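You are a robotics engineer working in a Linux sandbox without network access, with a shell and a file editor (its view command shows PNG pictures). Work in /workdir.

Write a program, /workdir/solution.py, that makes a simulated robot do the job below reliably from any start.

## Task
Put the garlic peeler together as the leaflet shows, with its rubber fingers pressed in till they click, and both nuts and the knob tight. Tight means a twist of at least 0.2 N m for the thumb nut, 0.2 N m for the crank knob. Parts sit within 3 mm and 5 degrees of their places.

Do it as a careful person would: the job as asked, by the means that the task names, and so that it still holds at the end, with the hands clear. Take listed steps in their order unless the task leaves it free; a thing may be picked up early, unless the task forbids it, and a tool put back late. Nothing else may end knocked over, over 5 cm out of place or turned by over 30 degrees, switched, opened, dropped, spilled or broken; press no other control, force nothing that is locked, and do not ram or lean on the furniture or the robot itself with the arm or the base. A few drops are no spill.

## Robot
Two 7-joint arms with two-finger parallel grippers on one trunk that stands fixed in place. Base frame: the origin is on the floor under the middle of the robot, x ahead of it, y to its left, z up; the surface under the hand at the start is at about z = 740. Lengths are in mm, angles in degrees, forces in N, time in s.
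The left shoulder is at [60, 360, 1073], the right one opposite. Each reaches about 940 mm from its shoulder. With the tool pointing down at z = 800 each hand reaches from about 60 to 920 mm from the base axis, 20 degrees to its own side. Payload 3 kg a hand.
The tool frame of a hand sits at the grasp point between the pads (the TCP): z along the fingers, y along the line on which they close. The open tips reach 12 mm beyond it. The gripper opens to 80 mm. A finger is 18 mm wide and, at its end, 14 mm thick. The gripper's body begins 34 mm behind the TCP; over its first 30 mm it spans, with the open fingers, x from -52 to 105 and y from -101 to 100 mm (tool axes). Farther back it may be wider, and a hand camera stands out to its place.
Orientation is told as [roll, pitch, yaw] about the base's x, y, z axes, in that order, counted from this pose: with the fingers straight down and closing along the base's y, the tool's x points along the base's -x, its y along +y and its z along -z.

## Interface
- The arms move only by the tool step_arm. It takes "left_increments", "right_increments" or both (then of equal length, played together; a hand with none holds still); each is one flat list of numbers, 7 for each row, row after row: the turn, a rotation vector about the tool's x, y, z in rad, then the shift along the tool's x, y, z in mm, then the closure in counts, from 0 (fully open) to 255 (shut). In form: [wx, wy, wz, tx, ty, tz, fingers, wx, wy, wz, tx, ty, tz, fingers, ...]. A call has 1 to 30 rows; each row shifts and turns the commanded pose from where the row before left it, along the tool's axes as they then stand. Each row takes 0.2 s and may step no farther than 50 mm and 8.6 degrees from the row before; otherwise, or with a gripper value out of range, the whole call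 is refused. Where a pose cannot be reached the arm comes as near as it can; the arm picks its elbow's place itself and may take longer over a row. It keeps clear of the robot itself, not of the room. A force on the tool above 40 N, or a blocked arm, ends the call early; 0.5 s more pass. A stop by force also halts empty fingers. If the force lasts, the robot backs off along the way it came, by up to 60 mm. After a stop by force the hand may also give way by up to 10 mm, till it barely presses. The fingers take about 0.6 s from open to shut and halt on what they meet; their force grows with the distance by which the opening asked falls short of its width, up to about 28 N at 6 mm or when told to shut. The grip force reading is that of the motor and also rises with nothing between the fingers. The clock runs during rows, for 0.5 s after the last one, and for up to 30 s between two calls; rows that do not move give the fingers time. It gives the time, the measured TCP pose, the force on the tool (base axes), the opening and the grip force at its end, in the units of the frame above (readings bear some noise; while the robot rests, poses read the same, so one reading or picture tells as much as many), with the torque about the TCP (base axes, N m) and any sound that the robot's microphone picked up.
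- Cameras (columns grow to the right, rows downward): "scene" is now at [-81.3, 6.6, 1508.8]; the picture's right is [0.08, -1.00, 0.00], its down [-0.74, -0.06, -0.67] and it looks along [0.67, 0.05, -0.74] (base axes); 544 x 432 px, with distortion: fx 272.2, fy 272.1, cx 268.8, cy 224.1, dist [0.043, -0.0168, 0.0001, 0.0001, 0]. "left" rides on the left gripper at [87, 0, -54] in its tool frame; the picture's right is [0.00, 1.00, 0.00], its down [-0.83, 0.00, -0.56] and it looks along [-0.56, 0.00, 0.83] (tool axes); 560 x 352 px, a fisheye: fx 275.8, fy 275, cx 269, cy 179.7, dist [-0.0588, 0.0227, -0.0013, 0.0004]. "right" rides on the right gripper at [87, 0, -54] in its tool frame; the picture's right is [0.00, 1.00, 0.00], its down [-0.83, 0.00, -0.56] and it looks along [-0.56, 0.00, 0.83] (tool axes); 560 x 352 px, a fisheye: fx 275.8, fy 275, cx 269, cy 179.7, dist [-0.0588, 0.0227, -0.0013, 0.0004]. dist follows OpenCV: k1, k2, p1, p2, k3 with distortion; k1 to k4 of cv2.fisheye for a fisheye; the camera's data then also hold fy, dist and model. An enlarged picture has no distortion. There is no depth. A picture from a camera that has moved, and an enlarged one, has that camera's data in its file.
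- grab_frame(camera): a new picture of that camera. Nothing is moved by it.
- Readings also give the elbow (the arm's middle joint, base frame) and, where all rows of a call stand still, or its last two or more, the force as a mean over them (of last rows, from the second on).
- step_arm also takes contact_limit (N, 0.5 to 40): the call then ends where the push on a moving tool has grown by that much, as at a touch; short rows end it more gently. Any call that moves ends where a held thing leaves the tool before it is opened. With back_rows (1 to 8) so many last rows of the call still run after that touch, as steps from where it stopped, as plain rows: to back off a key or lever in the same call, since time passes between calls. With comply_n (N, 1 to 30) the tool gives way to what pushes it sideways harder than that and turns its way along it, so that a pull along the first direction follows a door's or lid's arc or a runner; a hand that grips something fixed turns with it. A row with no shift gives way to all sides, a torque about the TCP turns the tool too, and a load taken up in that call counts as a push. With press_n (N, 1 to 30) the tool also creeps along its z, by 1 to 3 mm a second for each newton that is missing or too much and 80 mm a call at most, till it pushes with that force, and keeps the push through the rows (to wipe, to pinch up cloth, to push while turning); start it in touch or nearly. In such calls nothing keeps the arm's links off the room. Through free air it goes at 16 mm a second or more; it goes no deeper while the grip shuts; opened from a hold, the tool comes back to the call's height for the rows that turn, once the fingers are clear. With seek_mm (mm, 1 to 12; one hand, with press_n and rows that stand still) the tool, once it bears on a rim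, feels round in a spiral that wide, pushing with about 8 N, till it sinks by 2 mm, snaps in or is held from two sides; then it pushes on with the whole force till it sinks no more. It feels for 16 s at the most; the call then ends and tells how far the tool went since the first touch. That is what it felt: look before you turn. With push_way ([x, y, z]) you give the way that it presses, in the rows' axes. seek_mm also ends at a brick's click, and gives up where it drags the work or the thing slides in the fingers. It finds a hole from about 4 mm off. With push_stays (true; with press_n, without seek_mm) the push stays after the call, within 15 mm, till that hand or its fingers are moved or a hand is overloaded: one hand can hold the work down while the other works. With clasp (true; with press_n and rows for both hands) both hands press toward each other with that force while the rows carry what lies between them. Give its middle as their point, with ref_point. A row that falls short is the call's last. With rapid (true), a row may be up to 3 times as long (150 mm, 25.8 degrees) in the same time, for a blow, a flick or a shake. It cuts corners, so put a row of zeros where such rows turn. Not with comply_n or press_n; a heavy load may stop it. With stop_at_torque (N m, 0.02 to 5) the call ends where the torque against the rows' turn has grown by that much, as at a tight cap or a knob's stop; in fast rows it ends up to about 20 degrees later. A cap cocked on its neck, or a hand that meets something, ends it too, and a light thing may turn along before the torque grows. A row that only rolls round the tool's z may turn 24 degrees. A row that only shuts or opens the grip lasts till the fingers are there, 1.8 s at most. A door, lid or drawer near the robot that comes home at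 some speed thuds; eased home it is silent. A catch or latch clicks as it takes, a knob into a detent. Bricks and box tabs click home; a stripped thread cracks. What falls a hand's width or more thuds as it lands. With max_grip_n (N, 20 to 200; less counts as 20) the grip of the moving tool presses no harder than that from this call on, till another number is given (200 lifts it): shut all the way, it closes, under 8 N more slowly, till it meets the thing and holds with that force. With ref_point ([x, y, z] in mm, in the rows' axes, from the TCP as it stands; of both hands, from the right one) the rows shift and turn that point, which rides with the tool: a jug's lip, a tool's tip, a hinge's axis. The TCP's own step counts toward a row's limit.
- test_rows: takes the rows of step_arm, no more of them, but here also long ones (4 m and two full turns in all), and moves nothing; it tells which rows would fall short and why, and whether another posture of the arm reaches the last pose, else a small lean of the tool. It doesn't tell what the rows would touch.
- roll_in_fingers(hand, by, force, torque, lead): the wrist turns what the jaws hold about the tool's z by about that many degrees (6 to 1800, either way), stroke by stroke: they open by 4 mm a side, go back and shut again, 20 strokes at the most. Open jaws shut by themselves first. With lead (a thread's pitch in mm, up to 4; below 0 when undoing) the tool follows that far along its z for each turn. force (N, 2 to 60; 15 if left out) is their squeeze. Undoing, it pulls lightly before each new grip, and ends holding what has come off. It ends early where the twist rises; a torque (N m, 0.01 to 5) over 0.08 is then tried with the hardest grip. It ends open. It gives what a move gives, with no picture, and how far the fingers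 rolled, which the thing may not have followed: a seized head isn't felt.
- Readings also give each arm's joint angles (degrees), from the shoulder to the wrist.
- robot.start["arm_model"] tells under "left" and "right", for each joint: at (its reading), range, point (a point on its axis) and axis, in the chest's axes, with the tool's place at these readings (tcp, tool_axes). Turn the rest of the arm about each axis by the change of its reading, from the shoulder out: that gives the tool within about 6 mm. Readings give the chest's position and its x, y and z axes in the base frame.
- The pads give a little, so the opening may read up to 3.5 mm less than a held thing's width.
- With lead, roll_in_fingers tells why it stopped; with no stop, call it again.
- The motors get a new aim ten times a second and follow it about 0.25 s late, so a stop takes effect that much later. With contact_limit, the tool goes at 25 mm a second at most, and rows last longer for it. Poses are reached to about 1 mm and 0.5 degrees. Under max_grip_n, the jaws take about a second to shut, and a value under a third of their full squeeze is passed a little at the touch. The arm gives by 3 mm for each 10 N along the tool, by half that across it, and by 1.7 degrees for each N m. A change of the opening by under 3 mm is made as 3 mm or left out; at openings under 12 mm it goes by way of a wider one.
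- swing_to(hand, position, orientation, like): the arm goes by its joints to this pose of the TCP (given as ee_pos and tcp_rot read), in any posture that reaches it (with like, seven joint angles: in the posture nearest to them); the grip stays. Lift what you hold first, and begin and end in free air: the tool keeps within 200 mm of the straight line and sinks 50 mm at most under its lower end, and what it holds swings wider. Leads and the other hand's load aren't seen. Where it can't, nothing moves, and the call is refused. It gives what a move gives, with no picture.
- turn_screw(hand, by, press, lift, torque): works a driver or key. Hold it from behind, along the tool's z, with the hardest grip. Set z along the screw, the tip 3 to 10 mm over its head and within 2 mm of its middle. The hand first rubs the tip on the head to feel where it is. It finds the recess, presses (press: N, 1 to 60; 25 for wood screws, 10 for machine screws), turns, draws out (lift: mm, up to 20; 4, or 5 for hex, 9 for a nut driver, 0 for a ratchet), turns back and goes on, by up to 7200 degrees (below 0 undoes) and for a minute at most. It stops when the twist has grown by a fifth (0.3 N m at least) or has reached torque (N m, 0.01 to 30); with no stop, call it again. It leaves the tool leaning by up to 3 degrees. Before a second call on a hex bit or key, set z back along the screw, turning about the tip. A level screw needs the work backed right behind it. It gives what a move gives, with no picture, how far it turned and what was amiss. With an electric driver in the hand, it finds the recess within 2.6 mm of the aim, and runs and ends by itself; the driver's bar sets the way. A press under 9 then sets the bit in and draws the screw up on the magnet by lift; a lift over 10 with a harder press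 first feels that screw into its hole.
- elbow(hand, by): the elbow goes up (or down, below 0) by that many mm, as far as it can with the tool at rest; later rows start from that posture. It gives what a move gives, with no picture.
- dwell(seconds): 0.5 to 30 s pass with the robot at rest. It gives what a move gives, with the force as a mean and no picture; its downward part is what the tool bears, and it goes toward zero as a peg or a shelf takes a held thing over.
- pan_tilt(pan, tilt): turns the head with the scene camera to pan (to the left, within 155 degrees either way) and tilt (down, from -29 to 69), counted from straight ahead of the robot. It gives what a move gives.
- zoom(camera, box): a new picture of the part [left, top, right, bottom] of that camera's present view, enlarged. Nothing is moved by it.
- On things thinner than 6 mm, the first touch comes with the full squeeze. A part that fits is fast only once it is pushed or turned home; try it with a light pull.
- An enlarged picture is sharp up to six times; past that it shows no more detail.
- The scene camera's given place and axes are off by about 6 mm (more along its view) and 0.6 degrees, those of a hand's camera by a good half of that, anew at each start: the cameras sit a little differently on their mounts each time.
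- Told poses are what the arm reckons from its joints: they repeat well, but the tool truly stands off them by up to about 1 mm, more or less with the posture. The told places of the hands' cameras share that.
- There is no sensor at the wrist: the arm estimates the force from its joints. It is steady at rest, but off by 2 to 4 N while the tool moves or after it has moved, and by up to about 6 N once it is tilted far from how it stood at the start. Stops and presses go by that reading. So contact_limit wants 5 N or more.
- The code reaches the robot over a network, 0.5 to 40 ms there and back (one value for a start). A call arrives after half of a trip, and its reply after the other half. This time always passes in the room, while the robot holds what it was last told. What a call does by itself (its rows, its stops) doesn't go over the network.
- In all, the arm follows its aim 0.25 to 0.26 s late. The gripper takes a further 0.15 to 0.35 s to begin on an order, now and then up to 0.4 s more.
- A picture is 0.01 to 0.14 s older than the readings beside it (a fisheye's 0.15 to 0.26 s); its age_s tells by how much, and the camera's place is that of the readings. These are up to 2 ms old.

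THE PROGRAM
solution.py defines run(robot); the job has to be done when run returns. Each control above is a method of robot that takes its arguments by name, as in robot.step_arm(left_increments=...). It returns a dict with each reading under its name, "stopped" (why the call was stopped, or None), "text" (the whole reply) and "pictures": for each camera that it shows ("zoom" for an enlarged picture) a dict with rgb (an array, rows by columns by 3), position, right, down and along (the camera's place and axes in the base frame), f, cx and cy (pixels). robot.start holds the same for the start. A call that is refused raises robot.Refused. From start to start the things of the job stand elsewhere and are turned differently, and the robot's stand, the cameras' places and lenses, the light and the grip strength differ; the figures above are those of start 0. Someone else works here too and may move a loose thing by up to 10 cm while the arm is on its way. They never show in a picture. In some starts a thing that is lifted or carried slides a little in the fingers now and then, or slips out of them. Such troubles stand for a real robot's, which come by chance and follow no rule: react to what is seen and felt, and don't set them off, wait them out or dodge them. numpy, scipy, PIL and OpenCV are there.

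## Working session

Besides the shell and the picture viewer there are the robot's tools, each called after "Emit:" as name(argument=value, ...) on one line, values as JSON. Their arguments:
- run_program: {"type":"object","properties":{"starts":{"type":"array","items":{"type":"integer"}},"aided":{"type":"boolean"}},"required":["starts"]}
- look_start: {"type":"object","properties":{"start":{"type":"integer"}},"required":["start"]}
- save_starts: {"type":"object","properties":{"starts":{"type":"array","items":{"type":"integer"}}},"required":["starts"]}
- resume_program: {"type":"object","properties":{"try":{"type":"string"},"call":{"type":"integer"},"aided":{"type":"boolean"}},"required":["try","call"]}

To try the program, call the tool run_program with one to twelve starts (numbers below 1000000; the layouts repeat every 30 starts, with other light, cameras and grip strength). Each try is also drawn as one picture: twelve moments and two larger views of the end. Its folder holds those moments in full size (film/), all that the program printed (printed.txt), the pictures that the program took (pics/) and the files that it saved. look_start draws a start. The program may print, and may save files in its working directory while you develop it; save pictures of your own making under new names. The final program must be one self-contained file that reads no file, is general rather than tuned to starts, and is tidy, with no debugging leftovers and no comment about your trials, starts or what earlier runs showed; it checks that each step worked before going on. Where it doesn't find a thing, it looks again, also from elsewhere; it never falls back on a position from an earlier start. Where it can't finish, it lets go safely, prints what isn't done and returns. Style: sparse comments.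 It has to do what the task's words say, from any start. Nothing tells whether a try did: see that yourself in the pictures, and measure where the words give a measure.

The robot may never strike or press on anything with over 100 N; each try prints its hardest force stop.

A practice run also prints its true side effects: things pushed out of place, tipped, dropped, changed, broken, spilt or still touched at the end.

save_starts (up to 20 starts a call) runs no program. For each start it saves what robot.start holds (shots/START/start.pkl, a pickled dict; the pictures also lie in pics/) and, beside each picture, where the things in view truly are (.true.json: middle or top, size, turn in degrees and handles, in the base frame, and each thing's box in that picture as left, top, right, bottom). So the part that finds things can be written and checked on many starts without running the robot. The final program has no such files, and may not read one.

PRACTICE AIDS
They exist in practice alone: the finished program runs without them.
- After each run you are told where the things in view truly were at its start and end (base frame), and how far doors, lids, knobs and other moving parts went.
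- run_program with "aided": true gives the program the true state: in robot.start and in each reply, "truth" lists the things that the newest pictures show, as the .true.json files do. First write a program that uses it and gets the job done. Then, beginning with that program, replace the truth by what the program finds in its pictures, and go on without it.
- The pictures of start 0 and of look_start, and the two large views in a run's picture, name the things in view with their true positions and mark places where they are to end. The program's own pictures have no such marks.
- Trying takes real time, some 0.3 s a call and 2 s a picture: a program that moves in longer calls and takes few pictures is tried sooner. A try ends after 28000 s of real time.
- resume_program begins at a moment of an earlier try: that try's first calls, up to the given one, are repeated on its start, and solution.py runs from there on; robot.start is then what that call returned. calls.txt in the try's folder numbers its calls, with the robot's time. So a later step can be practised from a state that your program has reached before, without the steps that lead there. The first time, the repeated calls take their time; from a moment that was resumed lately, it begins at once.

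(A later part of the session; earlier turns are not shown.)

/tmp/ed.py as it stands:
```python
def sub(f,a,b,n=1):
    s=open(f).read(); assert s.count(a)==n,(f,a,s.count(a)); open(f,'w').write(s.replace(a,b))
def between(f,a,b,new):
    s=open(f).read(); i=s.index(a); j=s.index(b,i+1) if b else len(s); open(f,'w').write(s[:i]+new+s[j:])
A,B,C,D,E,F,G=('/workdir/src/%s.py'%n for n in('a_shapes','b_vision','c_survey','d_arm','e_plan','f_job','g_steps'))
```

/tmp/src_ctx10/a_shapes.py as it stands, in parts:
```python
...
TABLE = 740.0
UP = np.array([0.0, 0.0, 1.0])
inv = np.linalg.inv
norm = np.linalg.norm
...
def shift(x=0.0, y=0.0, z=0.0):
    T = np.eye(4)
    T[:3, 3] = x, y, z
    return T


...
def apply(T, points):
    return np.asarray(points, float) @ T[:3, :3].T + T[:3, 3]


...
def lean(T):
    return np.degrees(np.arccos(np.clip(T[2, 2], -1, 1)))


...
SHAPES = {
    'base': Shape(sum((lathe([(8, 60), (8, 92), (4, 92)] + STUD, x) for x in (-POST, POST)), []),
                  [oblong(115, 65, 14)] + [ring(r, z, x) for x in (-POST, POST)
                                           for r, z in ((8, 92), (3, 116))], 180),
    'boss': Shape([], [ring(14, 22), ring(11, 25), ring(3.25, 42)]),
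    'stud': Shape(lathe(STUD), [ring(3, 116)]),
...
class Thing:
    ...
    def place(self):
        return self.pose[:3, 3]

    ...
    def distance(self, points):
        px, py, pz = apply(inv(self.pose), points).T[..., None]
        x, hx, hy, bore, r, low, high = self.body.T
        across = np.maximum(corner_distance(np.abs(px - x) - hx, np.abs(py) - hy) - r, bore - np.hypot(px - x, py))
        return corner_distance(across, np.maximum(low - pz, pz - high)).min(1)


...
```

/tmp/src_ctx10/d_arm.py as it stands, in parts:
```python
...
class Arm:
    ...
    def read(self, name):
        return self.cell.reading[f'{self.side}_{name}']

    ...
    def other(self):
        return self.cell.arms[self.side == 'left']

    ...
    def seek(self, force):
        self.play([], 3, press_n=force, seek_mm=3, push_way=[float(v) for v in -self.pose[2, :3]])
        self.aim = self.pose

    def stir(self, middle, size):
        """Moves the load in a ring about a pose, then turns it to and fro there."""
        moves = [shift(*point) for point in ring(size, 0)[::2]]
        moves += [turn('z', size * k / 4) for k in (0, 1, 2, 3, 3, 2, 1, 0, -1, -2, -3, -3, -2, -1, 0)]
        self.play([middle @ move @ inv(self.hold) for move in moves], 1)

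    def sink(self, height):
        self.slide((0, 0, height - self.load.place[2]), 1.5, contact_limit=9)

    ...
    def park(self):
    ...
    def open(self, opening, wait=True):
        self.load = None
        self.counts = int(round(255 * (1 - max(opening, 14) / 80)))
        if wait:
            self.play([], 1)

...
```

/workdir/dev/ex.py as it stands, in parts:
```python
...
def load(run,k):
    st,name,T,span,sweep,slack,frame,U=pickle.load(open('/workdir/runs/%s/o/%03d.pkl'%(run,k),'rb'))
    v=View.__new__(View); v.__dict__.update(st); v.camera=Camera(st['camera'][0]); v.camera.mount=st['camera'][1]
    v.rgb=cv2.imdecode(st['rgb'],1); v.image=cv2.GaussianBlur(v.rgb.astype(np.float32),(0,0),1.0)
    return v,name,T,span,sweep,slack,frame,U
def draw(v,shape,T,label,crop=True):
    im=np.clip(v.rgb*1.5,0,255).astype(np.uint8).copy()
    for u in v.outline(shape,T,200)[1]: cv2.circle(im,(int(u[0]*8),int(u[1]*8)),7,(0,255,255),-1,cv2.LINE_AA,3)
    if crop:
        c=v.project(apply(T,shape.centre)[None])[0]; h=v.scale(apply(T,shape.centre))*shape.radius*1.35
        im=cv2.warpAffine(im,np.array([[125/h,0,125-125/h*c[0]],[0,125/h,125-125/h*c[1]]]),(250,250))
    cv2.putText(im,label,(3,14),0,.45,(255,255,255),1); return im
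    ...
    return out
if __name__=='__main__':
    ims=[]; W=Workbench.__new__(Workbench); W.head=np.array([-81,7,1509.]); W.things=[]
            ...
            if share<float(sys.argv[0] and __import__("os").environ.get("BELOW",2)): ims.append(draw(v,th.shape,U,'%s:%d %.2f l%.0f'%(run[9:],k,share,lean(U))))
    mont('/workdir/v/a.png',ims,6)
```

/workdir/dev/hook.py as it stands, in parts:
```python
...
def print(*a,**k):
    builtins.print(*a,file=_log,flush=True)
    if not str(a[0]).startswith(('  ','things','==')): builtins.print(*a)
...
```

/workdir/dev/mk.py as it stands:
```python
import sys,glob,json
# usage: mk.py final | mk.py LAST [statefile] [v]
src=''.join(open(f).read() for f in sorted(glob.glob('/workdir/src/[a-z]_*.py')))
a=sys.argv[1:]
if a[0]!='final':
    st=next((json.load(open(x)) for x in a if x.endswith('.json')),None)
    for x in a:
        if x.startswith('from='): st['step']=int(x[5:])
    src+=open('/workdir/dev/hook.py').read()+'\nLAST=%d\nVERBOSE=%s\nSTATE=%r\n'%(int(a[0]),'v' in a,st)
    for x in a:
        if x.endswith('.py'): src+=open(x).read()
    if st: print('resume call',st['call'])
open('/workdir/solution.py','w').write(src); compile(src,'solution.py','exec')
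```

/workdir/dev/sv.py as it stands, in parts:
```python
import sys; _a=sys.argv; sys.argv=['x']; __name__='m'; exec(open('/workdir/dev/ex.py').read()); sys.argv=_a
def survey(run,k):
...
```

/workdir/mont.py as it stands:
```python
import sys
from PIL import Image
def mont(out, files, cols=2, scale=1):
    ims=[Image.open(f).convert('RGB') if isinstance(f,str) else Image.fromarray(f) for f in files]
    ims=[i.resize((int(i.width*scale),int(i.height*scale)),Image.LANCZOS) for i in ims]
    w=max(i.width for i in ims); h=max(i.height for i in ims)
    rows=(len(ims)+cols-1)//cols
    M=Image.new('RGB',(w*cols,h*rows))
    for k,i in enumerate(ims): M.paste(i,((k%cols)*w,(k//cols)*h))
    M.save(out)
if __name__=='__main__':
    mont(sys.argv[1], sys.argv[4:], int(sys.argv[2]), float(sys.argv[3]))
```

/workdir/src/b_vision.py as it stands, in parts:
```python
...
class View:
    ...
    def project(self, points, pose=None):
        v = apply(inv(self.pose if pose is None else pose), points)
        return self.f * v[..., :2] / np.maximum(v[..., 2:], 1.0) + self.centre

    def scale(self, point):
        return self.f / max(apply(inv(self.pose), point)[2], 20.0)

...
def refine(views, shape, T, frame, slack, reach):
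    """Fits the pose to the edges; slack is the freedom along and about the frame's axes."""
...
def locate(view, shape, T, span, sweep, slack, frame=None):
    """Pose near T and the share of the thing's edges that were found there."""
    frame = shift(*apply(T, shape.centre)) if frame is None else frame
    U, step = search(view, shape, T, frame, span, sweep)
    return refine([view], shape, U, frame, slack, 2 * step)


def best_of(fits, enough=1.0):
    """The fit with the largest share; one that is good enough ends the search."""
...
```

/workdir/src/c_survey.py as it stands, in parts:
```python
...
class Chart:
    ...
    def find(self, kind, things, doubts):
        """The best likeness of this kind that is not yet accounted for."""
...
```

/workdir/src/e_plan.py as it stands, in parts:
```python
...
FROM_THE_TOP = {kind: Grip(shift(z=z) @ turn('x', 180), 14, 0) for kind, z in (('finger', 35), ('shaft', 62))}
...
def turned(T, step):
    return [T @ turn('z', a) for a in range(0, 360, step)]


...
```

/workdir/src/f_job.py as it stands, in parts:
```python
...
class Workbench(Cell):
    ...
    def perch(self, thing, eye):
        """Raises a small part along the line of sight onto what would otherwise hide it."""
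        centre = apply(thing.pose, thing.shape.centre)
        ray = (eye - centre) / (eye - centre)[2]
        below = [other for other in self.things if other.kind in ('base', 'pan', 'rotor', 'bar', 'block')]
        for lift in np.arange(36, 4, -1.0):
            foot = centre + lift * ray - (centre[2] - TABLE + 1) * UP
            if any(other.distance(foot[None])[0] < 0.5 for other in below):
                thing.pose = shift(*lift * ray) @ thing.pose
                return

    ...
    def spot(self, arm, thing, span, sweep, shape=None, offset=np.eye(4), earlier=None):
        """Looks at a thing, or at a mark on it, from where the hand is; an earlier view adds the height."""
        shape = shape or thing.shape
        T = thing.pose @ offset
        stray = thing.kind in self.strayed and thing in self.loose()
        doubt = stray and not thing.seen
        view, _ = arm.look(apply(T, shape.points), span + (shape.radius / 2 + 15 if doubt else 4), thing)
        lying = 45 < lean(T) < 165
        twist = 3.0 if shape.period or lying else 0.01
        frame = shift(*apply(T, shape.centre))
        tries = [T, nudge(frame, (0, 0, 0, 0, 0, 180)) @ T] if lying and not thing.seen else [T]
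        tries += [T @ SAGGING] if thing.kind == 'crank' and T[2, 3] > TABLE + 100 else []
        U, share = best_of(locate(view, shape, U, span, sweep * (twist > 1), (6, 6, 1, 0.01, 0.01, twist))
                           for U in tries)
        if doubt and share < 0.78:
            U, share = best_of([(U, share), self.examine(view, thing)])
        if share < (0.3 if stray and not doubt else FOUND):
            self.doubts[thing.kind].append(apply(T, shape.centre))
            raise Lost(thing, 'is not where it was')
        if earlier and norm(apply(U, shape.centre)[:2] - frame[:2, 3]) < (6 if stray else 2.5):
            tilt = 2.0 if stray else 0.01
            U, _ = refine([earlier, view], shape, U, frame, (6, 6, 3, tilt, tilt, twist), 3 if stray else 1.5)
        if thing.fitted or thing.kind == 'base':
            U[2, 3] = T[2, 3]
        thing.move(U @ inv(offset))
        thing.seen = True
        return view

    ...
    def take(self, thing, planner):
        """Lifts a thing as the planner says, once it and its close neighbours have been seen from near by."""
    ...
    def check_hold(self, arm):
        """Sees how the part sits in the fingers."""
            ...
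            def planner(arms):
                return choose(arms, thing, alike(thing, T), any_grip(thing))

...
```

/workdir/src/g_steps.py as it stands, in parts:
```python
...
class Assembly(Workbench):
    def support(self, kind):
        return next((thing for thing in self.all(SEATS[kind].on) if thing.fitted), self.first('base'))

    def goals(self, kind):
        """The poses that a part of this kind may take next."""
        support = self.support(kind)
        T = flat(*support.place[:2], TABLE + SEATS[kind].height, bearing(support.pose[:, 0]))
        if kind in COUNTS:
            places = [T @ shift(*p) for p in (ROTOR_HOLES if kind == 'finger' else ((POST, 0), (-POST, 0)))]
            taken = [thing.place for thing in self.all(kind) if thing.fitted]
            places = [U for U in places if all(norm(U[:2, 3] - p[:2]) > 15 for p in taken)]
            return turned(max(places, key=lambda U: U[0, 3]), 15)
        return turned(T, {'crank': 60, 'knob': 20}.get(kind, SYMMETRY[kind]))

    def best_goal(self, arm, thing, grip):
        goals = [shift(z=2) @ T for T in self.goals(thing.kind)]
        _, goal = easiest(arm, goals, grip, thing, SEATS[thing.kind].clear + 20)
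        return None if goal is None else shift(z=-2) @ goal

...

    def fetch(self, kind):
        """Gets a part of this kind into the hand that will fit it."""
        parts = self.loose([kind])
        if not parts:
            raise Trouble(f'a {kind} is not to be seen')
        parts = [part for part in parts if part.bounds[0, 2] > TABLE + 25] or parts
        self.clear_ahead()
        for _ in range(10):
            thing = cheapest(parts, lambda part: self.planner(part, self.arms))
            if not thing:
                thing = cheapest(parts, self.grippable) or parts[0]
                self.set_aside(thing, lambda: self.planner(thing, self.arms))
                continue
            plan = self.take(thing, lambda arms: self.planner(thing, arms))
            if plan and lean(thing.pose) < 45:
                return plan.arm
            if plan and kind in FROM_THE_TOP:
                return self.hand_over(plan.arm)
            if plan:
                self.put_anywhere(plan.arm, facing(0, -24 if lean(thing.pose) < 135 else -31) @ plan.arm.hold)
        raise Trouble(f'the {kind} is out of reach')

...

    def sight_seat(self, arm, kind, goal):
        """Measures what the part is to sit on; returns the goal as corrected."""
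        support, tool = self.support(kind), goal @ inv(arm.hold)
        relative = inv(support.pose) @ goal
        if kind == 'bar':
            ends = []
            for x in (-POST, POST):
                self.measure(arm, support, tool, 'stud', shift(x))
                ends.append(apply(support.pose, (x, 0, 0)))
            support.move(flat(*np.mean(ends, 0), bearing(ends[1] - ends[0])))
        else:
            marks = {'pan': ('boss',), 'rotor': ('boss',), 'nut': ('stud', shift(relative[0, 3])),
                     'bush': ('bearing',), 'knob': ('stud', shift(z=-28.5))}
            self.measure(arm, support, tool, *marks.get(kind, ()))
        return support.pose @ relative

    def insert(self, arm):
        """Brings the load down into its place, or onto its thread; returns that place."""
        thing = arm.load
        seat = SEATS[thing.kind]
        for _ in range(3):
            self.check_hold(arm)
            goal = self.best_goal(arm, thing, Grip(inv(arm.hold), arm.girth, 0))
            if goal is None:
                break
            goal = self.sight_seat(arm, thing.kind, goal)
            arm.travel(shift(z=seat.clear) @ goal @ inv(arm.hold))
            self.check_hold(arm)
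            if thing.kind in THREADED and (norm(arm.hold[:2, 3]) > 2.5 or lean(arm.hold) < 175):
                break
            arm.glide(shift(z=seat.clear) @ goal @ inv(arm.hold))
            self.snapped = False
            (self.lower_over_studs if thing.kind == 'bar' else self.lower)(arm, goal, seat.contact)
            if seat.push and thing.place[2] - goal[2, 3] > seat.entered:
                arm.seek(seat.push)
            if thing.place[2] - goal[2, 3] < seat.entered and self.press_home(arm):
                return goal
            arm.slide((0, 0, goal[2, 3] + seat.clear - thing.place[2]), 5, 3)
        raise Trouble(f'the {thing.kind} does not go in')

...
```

```bash
cd /workdir; cat > /tmp/ks2.py <<'E'
exec(open('/workdir/dev/ex.py').read().split("if __name__")[0])
import re
cases=[]
for f in sorted(glob.glob('/workdir/runs/03[0-9]_*/log.txt')):
    s=open(f).read(); i=s.find('== step 15')
    if i<0: continue
    for k in re.findall(r'\[(\d+)\] . spot stud share',s[i:]): cases.append((f.split('/')[-2],int(k)))
ims=[]
for run,k in cases:
    v,name,T,span,sweep,slack,frame,U=load(run,k)
    c=v.project(apply(T,(0,0,110))[None])[0]; h=v.scale(apply(T,(0,0,110)))*20
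    im=np.clip(v.rgb*1.5,0,255).astype(np.uint8)
    im=cv2.warpAffine(im,np.array([[100/h,0,100-100/h*c[0]],[0,100/h,100-100/h*c[1]]]),(200,200))
    cv2.putText(im,'%s:%d'%(run[9:],k),(3,14),0,.45,(255,255,255),1); ims.append(im)
mont('/workdir/v/a.png',ims,7)
E
timeout 200 python /tmp/ks2.py
```

```text
(no output)
```

View /workdir/v/a.png

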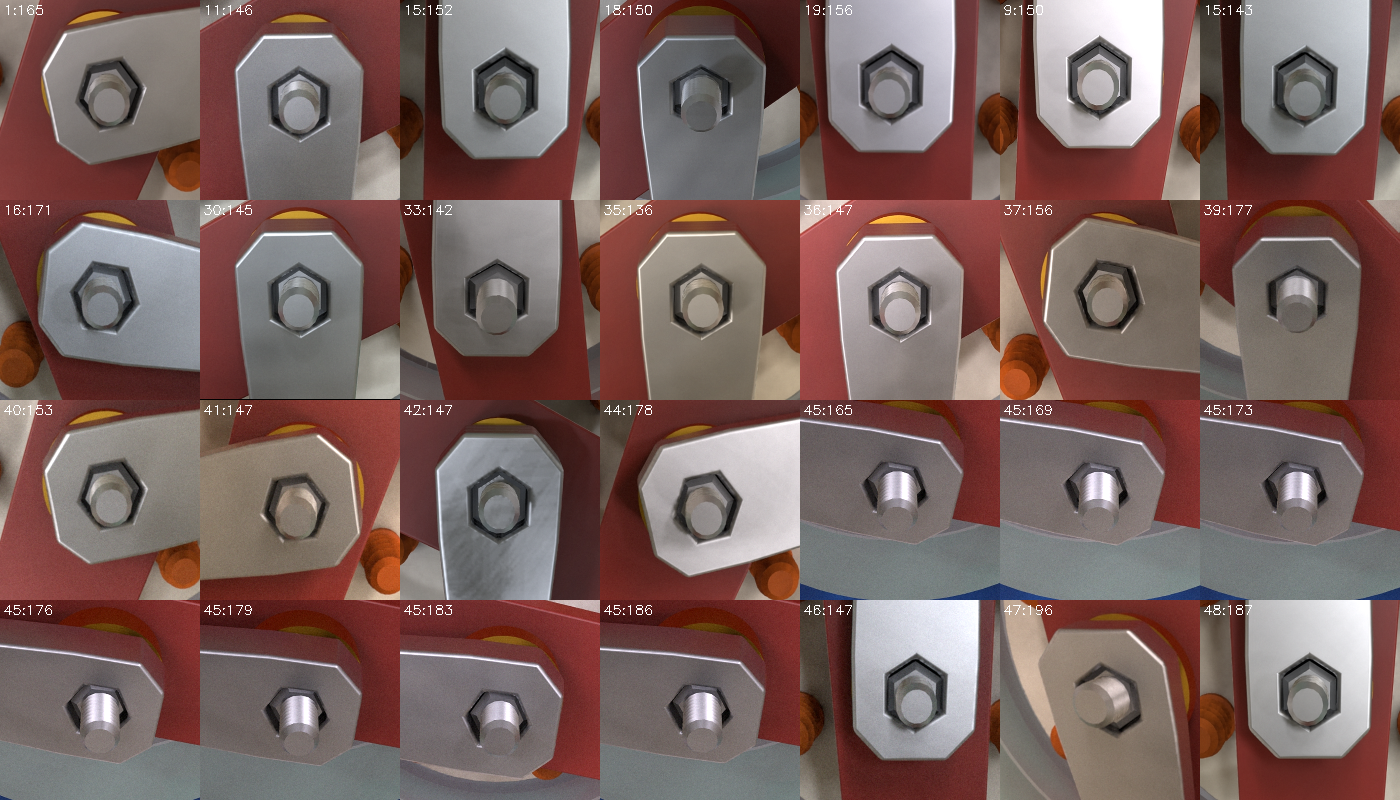

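```bash
cd /workdir; cat > /tmp/ks3.py <<'E'
exec(open('/tmp/ks2.py').read().split('ims=[]')[0])
ims=[]
sh=SHAPES['stud']
for run,k in cases:
    v,name,T,span,sweep,slack,frame,U=load(run,k)
    t=time.time()
    fits=[refine([v],sh,shift(x,y)@T,shift(*apply(T,sh.centre)),slack,1.2) for x in np.arange(-6,6.1,1.5) for y in np.arange(-6,6.1,1.5)]
    fits.sort(key=lambda f:-f[1])
    W,s=fits[0]
    far=[f for f in fits if norm(f[0][:2,3]-W[:2,3])>1.2][0]
    fits2=[locate(v,sh,shift(x,y)@T,2,0,slack) for x in (0,4,-4) for y in (0,4,-4)]
    W2,s2=best_of(fits2)
    print(run,k,'old',(U-T)[:3,3],'new',(W-T)[:3,3],'%.2f'%s,'other %.2f'%far[1],'| 9x',(W2-T)[:3,3],'%.2f'%s2,'%.1fs'%(time.time()-t),flush=True)
    if '45' in run: ims.append(draw(v,sh,W,'%d %.2f'%(k,s)))
mont('/workdir/v/a.png',ims,4)
E
timeout 400 python /tmp/ks3.py
```

```text
031_start1 165 old [1.5 0.9 0.6] new [1.5 0.9 0.6] 0.86 other 0.38 | 9x [1.5 0.9 0.6] 0.86 3.5s
031_start11 146 old [ 0.9 -0.8  0.6] new [ 0.9 -0.8  0.6] 0.91 other 0.40 | 9x [ 0.9 -0.8  0.6] 0.91 3.7s
031_start15 152 old [-0.7 -0.9  1. ] new [-0.7 -1.   1.1] 0.87 other 0.42 | 9x [-0.7 -0.9  1. ] 0.87 3.5s
031_start18 150 old [ 0.6 -0.5  0.3] new [ 0.6 -0.5  0.3] 0.91 other 0.40 | 9x [ 0.6 -0.5  0.3] 0.91 3.4s
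031_start19 156 old [ 1.9 -2.   1.1] new [ 1.9 -2.   1.1] 0.82 other 0.42 | 9x [ 1.9 -2.   1.1] 0.82 3.4s
031_start9 150 old [ 0.3 -3.   0.8] new [ 0.3 -3.   0.8] 0.88 other 0.44 | 9x [ 0.3 -3.   0.8] 0.88 3.5s
034_start15 143 old [-0.5 -1.5  1.2] new [-0.5 -1.5  1.2] 0.85 other 0.43 | 9x [-0.5 -1.5  1.1] 0.86 3.5s
034_start16 171 old [-0.2  0.5  0.6] new [-0.2  0.5  0.6] 0.77 other 0.42 | 9x [-0.2  0.5  0.6] 0.76 3.5s
034_start30 145 old [ 0.3 -0.4  1.1] new [ 0.3 -0.4  1.1] 0.93 other 0.43 | 9x [ 0.3 -0.4  1.1] 0.93 3.3s
034_start33 142 old [1.2 0.4 1.1] new [1.2 0.4 1.1] 0.79 other 0.43 | 9x [1.2 0.4 1.1] 0.79 3.3s
034_start35 136 old [ 0.8 -0.1  0.6] new [ 0.8 -0.1  0.7] 0.89 other 0.43 | 9x [ 0.8 -0.1  0.6] 0.89 3.3s
034_start36 147 old [ 1.1 -1.1 -0.1] new [ 1.  -1.1  0.2] 0.96 other 0.41 | 9x [ 1.1 -1.1 -0.1] 0.91 3.3s
034_start37 156 old [ 1.4 -0.3  0.6] new [ 1.4 -0.3  0.6] 0.88 other 0.39 | 9x [ 1.4 -0.3  0.6] 0.88 3.3s
036_start39 177 old [ 1.2 -0.1  0.2] new [ 1.3 -0.   0. ] 0.85 other 0.42 | 9x [ 1.2 -0.1  0.2] 0.84 3.4s
036_start40 153 old [2.  0.5 0.1] new [2.  0.5 0.1] 0.90 other 0.44 | 9x [2.  0.5 0.1] 0.90 3.4s
036_start41 147 old [0.3 2.6 0.3] new [0.3 2.6 0.3] 0.80 other 0.39 | 9x [0.3 2.6 0.3] 0.81 3.4s
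036_start42 147 old [-1.1 -0.6  0.6] new [-1.1 -0.6  0.6] 0.85 other 0.46 | 9x [-1.1 -0.6  0.6] 0.85 3.6s
036_start44 178 old [-2.   1.4  0.7] new [-2.   1.4  0.7] 0.89 other 0.40 | 9x [-2.   1.4  0.7] 0.89 3.7s
036_start45 165 old [-10.2   3.8   0.1] new [ 0.6 -0.5  0.2] 0.70 other 0.57 | 9x [ 0.7 -0.5  0.2] 0.69 3.5s
036_start45 169 old [-9.8  4.3 -0. ] new [ 0.7 -0.2  0.2] 0.70 other 0.57 | 9x [ 0.7 -0.1  0.1] 0.71 3.6s
036_start45 173 old [-4.6 -2.5 -0.3] new [ 0.4 -0.6  0.6] 0.71 other 0.57 | 9x [ 0.8 -0.4  0.1] 0.66 3.6s
036_start45 176 old [-0.6 -0.3  0.4] new [5.1 2.1 0.3] 0.83 other 0.52 | 9x [5.1 2.1 0.3] 0.83 3.5s
036_start45 179 old [-4.7  6.2 -0.3] new [5.8 2.2 0.2] 0.75 other 0.54 | 9x [5.8 2.2 0.2] 0.75 3.5s
036_start45 183 old [ 0.8  0.1 -0.2] new [5.6 2.3 0.3] 0.69 other 0.45 | 9x [5.6 2.3 0.3] 0.69 3.3s
036_start45 186 old [4.7 2.4 0.3] new [4.7 2.4 0.3] 0.76 other 0.50 | 9x [4.7 2.4 0.3] 0.76 3.4s
036_start46 147 old [-3.   0.5 -0.1] new [-3.   0.5 -0.1] 1.00 other 0.44 | 9x [-3.   0.5 -0.1] 1.00 3.4s
036_start47 196 old [-0.1  0.3 -0.1] new [-0.1  0.3 -0.1] 0.78 other 0.35 | 9x [-0.1  0.3 -0.1] 0.78 3.3s
036_start48 187 old [-1.5  0.3 -0.2] new [-1.5  0.3 -0.2] 0.98 other 0.41 | 9x [-1.5  0.3 -0.2] 0.98 3.5s
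```

View /workdir/v/a.png

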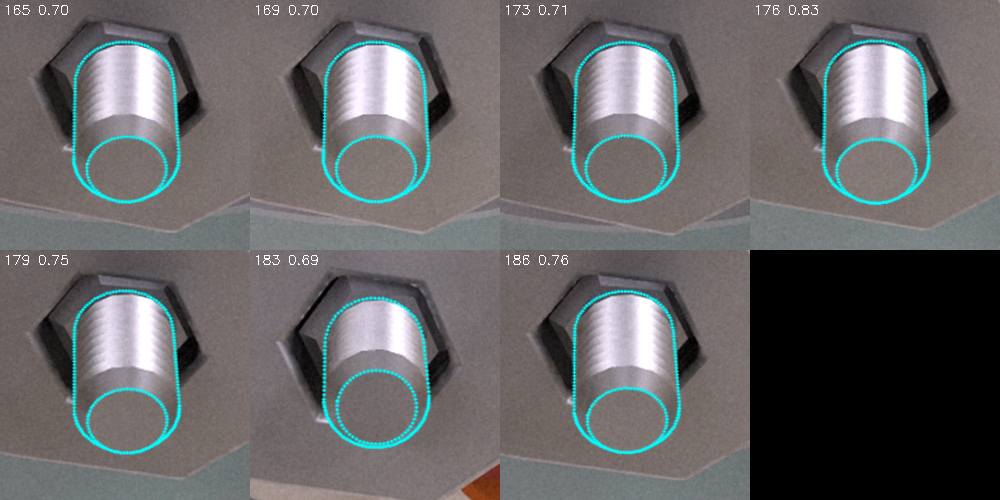

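```bash
cd /workdir; grep -h "^Trouble" runs/0[2-3]*/log.txt | sort | uniq -c | sort -rn | head -50; grep -l "base is not where" runs/*/log.txt runs/*/printed.txt 2>/dev/null
```

```text
     22 Trouble: the bar is out of reach
     19 Trouble: a crank is not to be seen
     12 Trouble: the nut is not where it was
     12 Trouble: the bush is out of reach
     12 Trouble: the base is not where it was
     10 Trouble: the shaft is not where it was
     10 Trouble: the rotor is not where it was
     10 Trouble: the finger is out of reach
     10 Trouble: the bush is not where it was
      9 Trouble: the right arm falls short
      8 Trouble: the knob is out of reach
      7 Trouble: the left camera could not be checked
      7 Trouble: the finger could not be gripped
      7 Trouble: the bar slipped out of the fingers
      7 Trouble: a bar is not to be seen
      6 Trouble: the shaft is out of reach
      6 Trouble: the finger slipped out of the fingers
      5 Trouble: the nut is out of reach
      5 Trouble: the finger is not where it was
      4 Trouble: the pan is not where it was
      4 Trouble: the crank is out of reach
      4 Trouble: the crank is not where it was
      3 Trouble: the shaft slipped (forced)
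      3 Trouble: the rotor slipped (forced)
      3 Trouble: the rotor has slid in the hand
      3 Trouble: the pan slipped (forced)
      3 Trouble: the nut does not get tight
      3 Trouble: the knob is not where it was
      3 Trouble: the finger slipped (forced)
      3 Trouble: the crank slipped out of the fingers
      3 Trouble: the bush does not go in
      3 Trouble: a nut is not to be seen
      2 Trouble: the pan has slid in the hand
      2 Trouble: the nut slipped out of the fingers
      2 Trouble: the finger has slid in the hand
      2 Trouble: the bush slipped out of the fingers
      1 Trouble: the shaft is not seen by the other hand
      1 Trouble: the shaft has slid in the hand
      1 Trouble: the shaft could not be gripped
      1 Trouble: the pan slipped out of the fingers
      1 Trouble: the pan does not go in
      1 Trouble: the nut slipped (forced)
      1 Trouble: the nut has slid in the hand
      1 Trouble: the left arm falls short
      1 Trouble: the drum slipped out of the fingers
      1 Trouble: the drum slipped (forced)
      1 Trouble: the drum is not where it was
      1 Trouble: the bar slipped (forced)
      1 Trouble: a bush is not to be seen
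runs/027_start8/log.txt
runs/027_start9/log.txt
runs/027_start8/printed.txt
runs/027_start9/printed.txt
```

```bash
cd /workdir; cat src/c_survey.py
```

```text
# ---------------------------------------------------------------- finding things on the table

TABLE_TOP = (3.0, 3.0, 0.3, 0.01, 0.01, 10.0)
# colours, the height at which they show, and the patch they make: half length, half width, radius, bore
PATCHES = {
    'base': (('red',), 8, 115, 70, 0, 0),
    'bar': (('red',), 17, 113, 23, 0, 0),
    'block': (('wood',), 12, 90, 45, 0, 0),
    'rotor': (('white',), 8, 0, 0, 62, 0),
    'pan': (('grey',), 22, 0, 0, 77, 0),
    'drum': (('blue',), 70, 0, 0, 70, 63),
    'finger': (('orange',), 7, 12, 0, 7.5, 0),
    'knob': (('yellow',), 10, 0, 0, 15, 0),
    'bush': (('brass', 'yellow'), 11, 0, 0, 15, 0),
    'nut': (('black',), 8, 0, 0, 14, 0),
    'crank': (('wood',), 30, 0, 0, 12, 0),
    'shaft': (('grey', 'white'), 7, 33, 0, 7, 0),
}


def tones(image):
    """Logarithmic brightness, redness and blueness."""
    r, g, b = np.moveaxis(np.log(image + 4), -1, 0)
    return np.stack([g, r - g, b - g], -1)


def table_tone(views):
    seen = np.vstack([tones(view.image[::6, ::6]).reshape(-1, 3) for view in views])
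    green = -seen[:, 1] - seen[:, 2]
    green[(seen[:, 1] > 0) | (seen[:, 2] > 0.06)] = -1
    return np.median(seen[green >= min(0.2, np.percentile(green, 90))], 0)


def colour_masks(image, table):
    light, red, blue = np.moveaxis(tones(image) - table, -1, 0)
    plain = (red > 0.11) & (red < 0.33) & (blue > -0.08) & (blue < 0.3)
    golden = (red > 0.15) & (red < 0.56) & (blue < -0.55)
    return {
        'table': (np.abs(red) < 0.1) & (np.abs(blue) < 0.1) & (light > -0.55),
        'white': plain & (light > 0.12),
        'grey': plain & (light <= 0.12) & (light > -0.72),
        'black': (light <= -0.72) & (red > 0.05) & (red < 0.33) & (blue > -0.05),
        'red': (red > 0.8) & (blue > -0.2),
        'orange': (red > 0.63) & (blue < -0.3),
        'wood': (red > 0.36) & (red <= 0.63) & (blue < -0.14) & (blue > -0.45),
        'yellow': golden & (light > -0.15),
        'brass': golden & (light <= 0.05),
        'blue': (red < -0.2) & (blue > 0.35),
    }


class Chart:
    """The colours of several views, laid out on the table as seen from above."""
    STEP, FAR, LEFT, SIZE = 2.0, 1060.0, 800.0, (800, 470)

    def __init__(self, views):
        self.views = views
        tone = table_tone(views)
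        self.masks = [colour_masks(view.image, tone) for view in views]
        for view, masks in zip(views, self.masks):
            for cover in view.blind:
                self.blank(masks, cover[0], masks, 12)
        self.places = self.points(np.stack(np.meshgrid(*map(np.arange, self.SIZE)), -1), 0)
        self.unlikely = 0.0
        bare = (self.level(['table'], 0) > 0.5).astype(np.uint8)
        wide = cv2.findNonZero(cv2.morphologyEx(bare, cv2.MORPH_OPEN, np.ones((21, 21))))
        self.table = np.zeros(self.SIZE[::-1], np.uint8)
        if wide is not None:
            cv2.fillConvexPoly(self.table, cv2.convexHull(wide), 1)

    @staticmethod
    def blank(masks, hull, colours, margin):
        area = np.zeros(masks['table'].shape, np.uint8)
        corners = hull.round().clip(-3000, 3000).astype(np.int32)
        cv2.fillConvexPoly(area, corners, 1)
        cv2.polylines(area, [corners], True, 1, int(2 * margin + 1))
        for colour in colours:
            masks[colour] &= area == 0

    def points(self, cells, height):
        cells = np.asarray(cells, float)
        return np.stack(np.broadcast_arrays(self.FAR - self.STEP * cells[..., 1],
                                            self.LEFT - self.STEP * cells[..., 0], TABLE + height), -1)

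    def on_table(self, points):
        cells = ((self.FAR, self.LEFT) - points[:, :2]) / self.STEP
        return self.table[tuple(cells.clip(0, np.subtract(self.table.shape, 1)).astype(int).T)].all()

    def level(self, colours, height):
        origin, across, down = self.points([(0, 0), (1, 0), (0, 1)], height)
        out = np.zeros(self.SIZE[::-1], np.float32)
        for view, masks in zip(self.views, self.masks):
            K = np.array([[view.f, 0, view.centre[0]], [0, view.f, view.centre[1]], [0, 0, 1]])
            H = K @ view.pose[:3, :3].T @ np.column_stack([across - origin, down - origin, origin - view.pose[:3, 3]])
            mask = cv2.blur(np.any([masks[c] for c in colours], 0).astype(np.float32), (3, 3))
            out = np.maximum(out, cv2.warpPerspective(mask, H, self.SIZE, flags=cv2.WARP_INVERSE_MAP | 1))
        return out

    def erase(self, thing, spare=()):
        margin = 14 if thing.kind == 'leaflet' else 3
        for view, masks in zip(self.views, self.masks):
            for solid in thing.solids if thing.kind in ('base', 'leaflet', 'rails') else [thing.cloud]:
                hull, _, near, _ = view.cover(apply(thing.pose, solid))
                if near > 20 and view.shows(hull):
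                    self.blank(masks, hull, set(masks) - set(spare), margin * view.scale(thing.place))

    def leaflet(self):
        """The leaflet stands on the long near edge of the biggest white patch at the back."""
        white = cv2.morphologyEx(self.level(['white', 'grey'], 1), cv2.MORPH_OPEN, np.ones((2, 2)))
        white = cv2.morphologyEx(white * cv2.dilate(self.level(['white'], 1), np.ones((9, 9))), cv2.MORPH_CLOSE,
                                 np.ones((5, 5)))
        white = cv2.morphologyEx(white, cv2.MORPH_OPEN, np.ones((13, 13)))
        patches = cv2.findContours((white > 0.5).astype(np.uint8), cv2.RETR_EXTERNAL, cv2.CHAIN_APPROX_SIMPLE)[0]
        for patch in sorted(patches, key=cv2.contourArea, reverse=True):
            corners = self.points(cv2.approxPolyDP(cv2.convexHull(patch), 4, True)[:, 0], 0)
            edges = [(a, b) for a, b in sides(corners) if abs(b[1] - a[1]) > 200]
            if edges and corners[:, 0].min() > 500:
                a, b = min(edges, key=lambda edge: edge[0][0] + edge[1][0])
                return Thing('leaflet', flat(*(a + b) / 2, wrap(bearing(b - a) + 90, 180)) @ turn('y', 28))
        return None

    def peak(self, kind, doubts):
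        """Where the colours fill the kind's patch best, and how well; places already searched in vain count less."""
        colours, height, hx, hy, r, bore = PATCHES[kind]
        mask = self.level(colours, height)
        doubt = self.unlikely + sum(0.2 * (norm((self.places - point)[..., :2], axis=-1) < 25) for point in doubts)
        half = int((np.hypot(hx, hy) + r + 12) / self.STEP)
        x, y = -self.STEP * np.mgrid[-half:half + 1, -half:half + 1]
        best = (0.0, np.zeros(3), 0.0)
        for yaw in np.arange(0, 180 if hx else 1, 6):
            c, s = np.cos(np.radians(yaw)), np.sin(np.radians(yaw))
            d = corner_distance(np.abs(c * x + s * y) - hx, np.abs(c * y - s * x) - hy) - r
            d = np.maximum(d, bore - np.hypot(x, y)) if bore else d
            patch, band = d <= 0, (d > 3) & (d < 10)
            kernel = patch / patch.sum() - (1.4 if kind == 'shaft' else 0.7) * band / band.sum()
            score = cv2.filter2D(mask, -1, kernel, borderType=0)
            _, top, _, cell = cv2.minMaxLoc((score - doubt) * cv2.erode(self.table, np.ones((7, 7))))
            best = max(best, (top, self.points(cell, 0), yaw), key=lambda b: b[0])
        return best

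    def clearest(self, point):
        def off_centre(view):
            size = np.array(view.rgb.shape[1::-1])
            uv = view.project(point[None])
            return np.abs(uv / size - 0.5).max() + 1 - view.unhidden(point[None], uv)[0]
        return min(self.views, key=off_centre)

    def find(self, kind, things, doubts):
        """The best likeness of this kind that is not yet accounted for."""
        fill, (x, y, _), yaw = self.peak(kind, doubts)
        if fill < (0.2 if kind == 'finger' else 0.4):
            return None
        shape, fits = SHAPES[kind], []
        sweep = {60: 30, 360: 180}.get(shape.period, 7) if PATCHES[kind][2] == 0 else 7
        on_rails = kind == 'bar' and all(norm(t.place[:2] - (x, y)) < 20 for t in things if t.kind == 'rails')
        if kind == 'bar' and not on_rails:
            x, y = (x, y) + 0.015 * np.subtract((x, y), self.views[0].pose[:2, 3])
        for a in (0, 180) if kind in ('finger', 'shaft', 'block') else (0,):
            T = resting(kind, x, y, yaw + a) @ shift(-HANDLE * (kind == 'crank'), 0, 12 * on_rails)
            view = self.clearest(np.array([x, y, TABLE + 10]))
            fits.append(locate(view, shape, T, 9, sweep, TABLE_TOP, shift(x, y, TABLE)))
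        thing = Thing(kind, best_of(fits)[0])
        self.account(thing)
        return thing

    def account(self, thing):
        """Takes a known thing out of the search, but for small parts that may lie on it."""
        if thing.kind == 'leaflet':
            self.unlikely = 0.3 * (apply(inv(thing.pose), self.places)[..., 0] > 0)
        small = ['orange', 'yellow', 'brass'] + ['black'] * (thing.kind in ('base', 'rotor', 'drum', 'bar', 'block'))
        for part in [thing] + belongings(thing):
            self.erase(part, small if thing.radius > 50 else [])


def belongings(thing):
    """What stands with a thing as it is laid out."""
    if thing.kind == 'block':
        return [Thing('shaft', thing.pose @ flat(SHAFT_HOLE, 0, 5.3))]
    if thing.kind == 'bar' and not thing.fitted:
        return [Thing('rails', thing.pose @ shift(z=-12))]
    return []
```

```bash
cd /workdir; rm -rf /tmp/src_ctx11; cp -r src /tmp/src_ctx11; cat > /tmp/e1.py <<'E'
exec(open('/tmp/ed.py').read())
sub(F,"""        if doubt and share < 0.78:
""","""        if shape is not thing.shape and share < 0.75:
            U, share = best_of([(U, share)] + [locate(view, shape, shift(x, y) @ T, 2, 0, slack)
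                                               for x, y in product((0, 4, -4), repeat=2)])
        if doubt and share < 0.78:
""")
sub(F,"""        U, share = best_of(locate(view, shape, U, span, sweep * (twist > 1), (6, 6, 1, 0.01, 0.01, twist))
                           for U in tries)
""","""        slack = (6, 6, 1, 0.01, 0.01, twist)
        U, share = best_of(locate(view, shape, U, span, sweep * (twist > 1), slack) for U in tries)
""")
sub(G,"""            return turned(max(places, key=lambda U: U[0, 3]), 15)
""","""            return turned(max(places, key=lambda U: U[0, 3]) if kind == 'finger' else places[0], 15)
""")
sub(G,"""            plan = self.take(thing, lambda arms: self.planner(thing, arms))
""","""            arm = self.look_ahead(thing)
            plan = self.take(thing, lambda _: self.planner(thing, [arm]))
""")
sub(G,"""    def fetch(self, kind):
""","""    def look_ahead(self, thing):
        \"\"\"Has the hand that will fit a part measure its seat while still empty; returns the arm that is to take it.\"\"\"
        kind = thing.kind
        arm, grip, _, goal, _ = self.planner(thing, self.arms)
        if lean(thing.pose) < 45:
            self.sight_seat(arm, kind, goal, grip.tool)
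        elif kind in FROM_THE_TOP:
            grip = FROM_THE_TOP[kind]
            self.sight_seat(arm.other, kind, self.best_goal(arm.other, thing, grip), grip.tool)
        return arm

    def fetch(self, kind):
""")
sub(G,"""    def sight_seat(self, arm, kind, goal):
""","""    def sight_seat(self, arm, kind, goal, grip):
""")
sub(G,"""        support, tool = self.support(kind), goal @ inv(arm.hold)
        relative = inv(support.pose) @ goal
""","""        support, tool = self.support(kind), goal @ grip
        relative = inv(support.pose) @ goal
        arm.other.park()
""")
sub(G,"""        for _ in range(3):
            self.check_hold(arm)
            goal =""","""        for attempt in range(3):
            self.check_hold(arm)
            goal =""")
sub(G,"""            goal = self.sight_seat(arm, thing.kind, goal)
""","""            if attempt or not self.support(thing.kind).fitted:
                goal = self.sight_seat(arm, thing.kind, goal, inv(arm.hold))
""")
sub(G,"""            if seat.push and thing.place[2] - goal[2, 3] > seat.entered:
                arm.seek(seat.push)
""","""            left = thing.place[2] - goal[2, 3]
            if left > seat.entered and seat.push:
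                arm.seek(seat.push)
            elif left > seat.entered:
                arm.stir(shift(z=left - 2) @ goal, 1.8)
                arm.sink(goal[2, 3] - 1.5)
""")
E
python /tmp/e1.py; cat dev/mock.py | head -80; (timeout 280 python dev/mock.py 0 1 2 > /tmp/m1.txt 2>&1 &  timeout 280 python dev/mock.py 3 4 5 > /tmp/m2.txt 2>&1; wait); tail -20 /tmp/m1.txt /tmp/m2.txt
```

```text
exec(open('/workdir/dev/truth.py').read())
from scipy.spatial.transform import Rotation
import os
class Mock:
    class Refused(Exception): pass
    def __init__(s,n):
        s.start=pickle.load(open(f'/workdir/shots/{n}/start.pkl','rb')); s.r=dict(s.start); s.n=n; s.calls=0; s.t=0; s.w=27; s.notes=[]; s.zooms=0
        s.P=pickle.load(open((glob.glob(f'/workdir/runs/007_start{n}/pics.pkl')+glob.glob(f'/workdir/runs/024_start{n}/pics.pkl'))[0],'rb'))
    def reply(s,**k):
        s.calls+=1; s.r=dict(s.r,stopped=None,text='heard: snap',t=s.t,**k); return s.r
    def note(s,m):
        import traceback
        m+=' in '+'<'.join(x.name for x in traceback.extract_stack()[-3:2:-1] if x.name not in('call','play','g','persist','run1','fit'))
        if not any(n.split(' in ')[1]==m.split(' in ')[1] and n[:8]==m[:8] for n in s.notes): s.notes.append(m)
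    def step_arm(s,left_increments=None,right_increments=None,**o):
        json.dumps([left_increments,right_increments,o])
        arm=s.job.arms[left_increments is None]; rows=np.reshape(left_increments or right_increments,(-1,7)); T=arm.pose; h=arm.side
        assert 1<=len(rows)<=30
        for r in rows:
            a=np.degrees(norm(r[:3]))
            assert norm(r[3:6])<=50 and (a<=8.6 or norm(r[:2])<1e-6 and a<24),r
            T=T@shift(*r[3:6])@spin(np.degrees(r[:3])); s.t+=0.2
            if norm(r[:6])>1e-6:
                if arm.strain(T)==np.inf: s.note('REACH %s %s'%(h,arm.coordinates(T).round()))
                ign=[t for t in s.job.things if t is arm.load or t.distance(T[None,:3,3])[0]<16]
                g=s.job.clearance(T,arm.width,ign)
                if g<0: s.note('HIT %s %.0f at %s'%(h,g,T[:3,3].round()))
        s.t+=.5
        w=80*(1-rows[-1,6]/255)
        if rows[-1,6]==255: w=s.w
        e=Rotation.from_matrix(T[:3,:3]@np.diag([-1.,1,-1])).as_euler('xyz',degrees=True)
        return s.reply(**{h+'_ee_pos':T[:3,3].tolist(),h+'_tcp_rot':e.tolist(),h+'_grip_width':w,h+'_moment':[0,0,.4]})
    def pan_tilt(s,**k): return s.reply()
    dwell=elbow=pan_tilt
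    def roll_in_fingers(s,**k): return s.reply(**{'fingers rolled':720.,k['hand']+'_grip_width':42})
    def grab_frame(s,camera): s.k=0; return dict(pictures=dict(scene=s.P[0]))
    def zoom(s,camera,box):
        s.zooms+=1
        if camera=='scene': s.k+=1; return dict(pictures=dict(zoom=s.P[s.k]))
        assert box[0]>=0 and box[1]>=0 and box[2]<=560 and box[3]<=352,box
        arm=s.job.arms[camera=='right']; r,d,a,p=(arm.pose@arm.eyes[0])[:3].T
        return dict(pictures=dict(zoom=dict(rgb=np.zeros((50,50,3),np.uint8),position=p,right=r,down=d,along=a,f=30.,cx=25.,cy=25.)))
_loc,_ref=locate,refine
def locate(view,shape,T,*a): return _loc(view,shape,T,*a) if view.camera.name=='scene' else (T,.9)
def refine(views,shape,T,*a): return _ref(views,shape,T,*a) if views[0].camera.name=='scene' else (T,.9)
def pre(cls,name,fn):
    f=getattr(cls,name)
    def g(self,*a): fn(self,*a); return f(self,*a)
    setattr(cls,name,g)
pre(Workbench,'grasp',lambda s,arm,th,grip,rise:(setattr(s.robot,'w',14 if th.kind=='finger' and grip.width<30 else grip.width),s.robot.log.append('%s:%s'%(th.kind[:2],arm.side[0]))))
pre(Assembly,'receive',lambda s,*a:setattr(s.robot,'w',13))
pre(Assembly,'crank_stop',lambda s,*a:setattr(s.robot,'w',0))
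pre(Assembly,'turn_down',lambda s,*a:setattr(s.robot,'w',27))
pre(Workbench,'put_down',lambda s,*a:s.robot.log.append('PUT'))
def run1(n):
    m=Mock(n); m.log=[]; job=m.job=Assembly(m); t0=time.time()
    try:
        job.get_bearings()
        for k in STEPS: job.fit(k)
        job.free_hands()
    except Trouble as e: import traceback; m.notes.append('TROUBLE %s '%e+' < '.join(x.name for x in traceback.extract_tb(e.__traceback__)[:0:-1])+str([(t.kind,t.place.round().tolist()) for t in job.things if not t.fitted]))
    print(n,'%.0fs'%(time.time()-t0),'calls',m.calls,'zooms',m.zooms,'t %.0f'%m.t,' '.join(m.log)); [print('    ',x) for x in m.notes]; sys.stdout.flush()
if __name__=='__main__':
    for n in map(int,sys.argv[1:]): run1(n)tail: option used in invalid context -- 2
```

```bash
cd /workdir; tail -n 20 /tmp/m1.txt; tail -n 20 /tmp/m2.txt; grep -n "look_ahead\|sight_seat" src/g_steps.py
```

```text
0 51s calls 476 zooms 139 t 1039 pa:l ro:l fi:r fi:r fi:l fi:r PUT fi:r fi:l PUT fi:r fi:l PUT fi:l sh:l dr:r ba:l nu:l nu:r bu:l cr:l kn:l
     HIT left -0 at [713.  86. 826.] in slide<press<tamp
1 71s calls 531 zooms 147 t 1167 bu:l PUT pa:l ro:r fi:r fi:r fi:l fi:l PUT fi:r PUT fi:r fi:l PUT fi:r dr:r PUT fi:r PUT fi:r sh:l dr:r ba:r PUT ba:r nu:r nu:r bu:r cr:l kn:l
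     REACH left [ 325.   26.  851.   -0.   -0. -136.] in travel<measure<take<fetch
2 56s calls 517 zooms 145 t 1168 pa:l ro:r fi:r fi:l fi:l fi:r fi:r PUT fi:l dr:l PUT fi:r PUT fi:r sh:l dr:l ba:r PUT ba:l nu:l nu:r bu:l cr:l PUT cr:l kn:r
     HIT left -0 at [691.  52. 826.] in slide<press<tamp
3 45s calls 469 zooms 138 t 1044 pa:l ro:l fi:r fi:l fi:l fi:l fi:l fi:l PUT fi:l sh:l dr:r ba:r PUT ba:l nu:l nu:r bu:l cr:l kn:r
4 48s calls 479 zooms 140 t 1049 pa:l ro:l fi:r fi:l fi:l fi:l fi:r PUT fi:l fi:r PUT fi:l sh:l dr:l ba:r PUT ba:l nu:l nu:l bu:r cr:l kn:l
     HIT right -0 at [703.  63. 826.] in slide<press<tamp
5 44s calls 460 zooms 137 t 1021 pa:l ro:l fi:r fi:r fi:r fi:l fi:r fi:l PUT fi:l sh:l dr:r ba:r PUT ba:l nu:l nu:r bu:l cr:l kn:l
66:    def look_ahead(self, thing):
71:            self.sight_seat(arm, kind, goal, grip.tool)
74:            self.sight_seat(arm.other, kind, self.best_goal(arm.other, thing, grip), grip.tool)
90:            arm = self.look_ahead(thing)
149:    def sight_seat(self, arm, kind, goal, grip):
176:                goal = self.sight_seat(arm, thing.kind, goal, inv(arm.hold))
```

```bash
cd /workdir; cat > /tmp/e2.py <<'E'
exec(open('/tmp/ed.py').read())
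sub(F,"""        for lift in np.arange(36, 4, -1.0):
            foot = centre + lift * ray - (centre[2] - TABLE + 1) * UP
            if any(other.distance(foot[None])[0] < 0.5 for other in below):
""","""        for lift in (*range(104, 98, -1), *range(36, 4, -1)):
            foot = centre + lift * ray - (centre[2] - TABLE + 1) * UP
            searched = any(norm(centre + lift * ray - point) < 15 for point in self.doubts[thing.kind])
            if not searched and any(other.distance(foot[None])[0] < 0.5 for other in below):
""")
E
python /tmp/e2.py; python dev/mk.py 16
```

```text
(no output)
```

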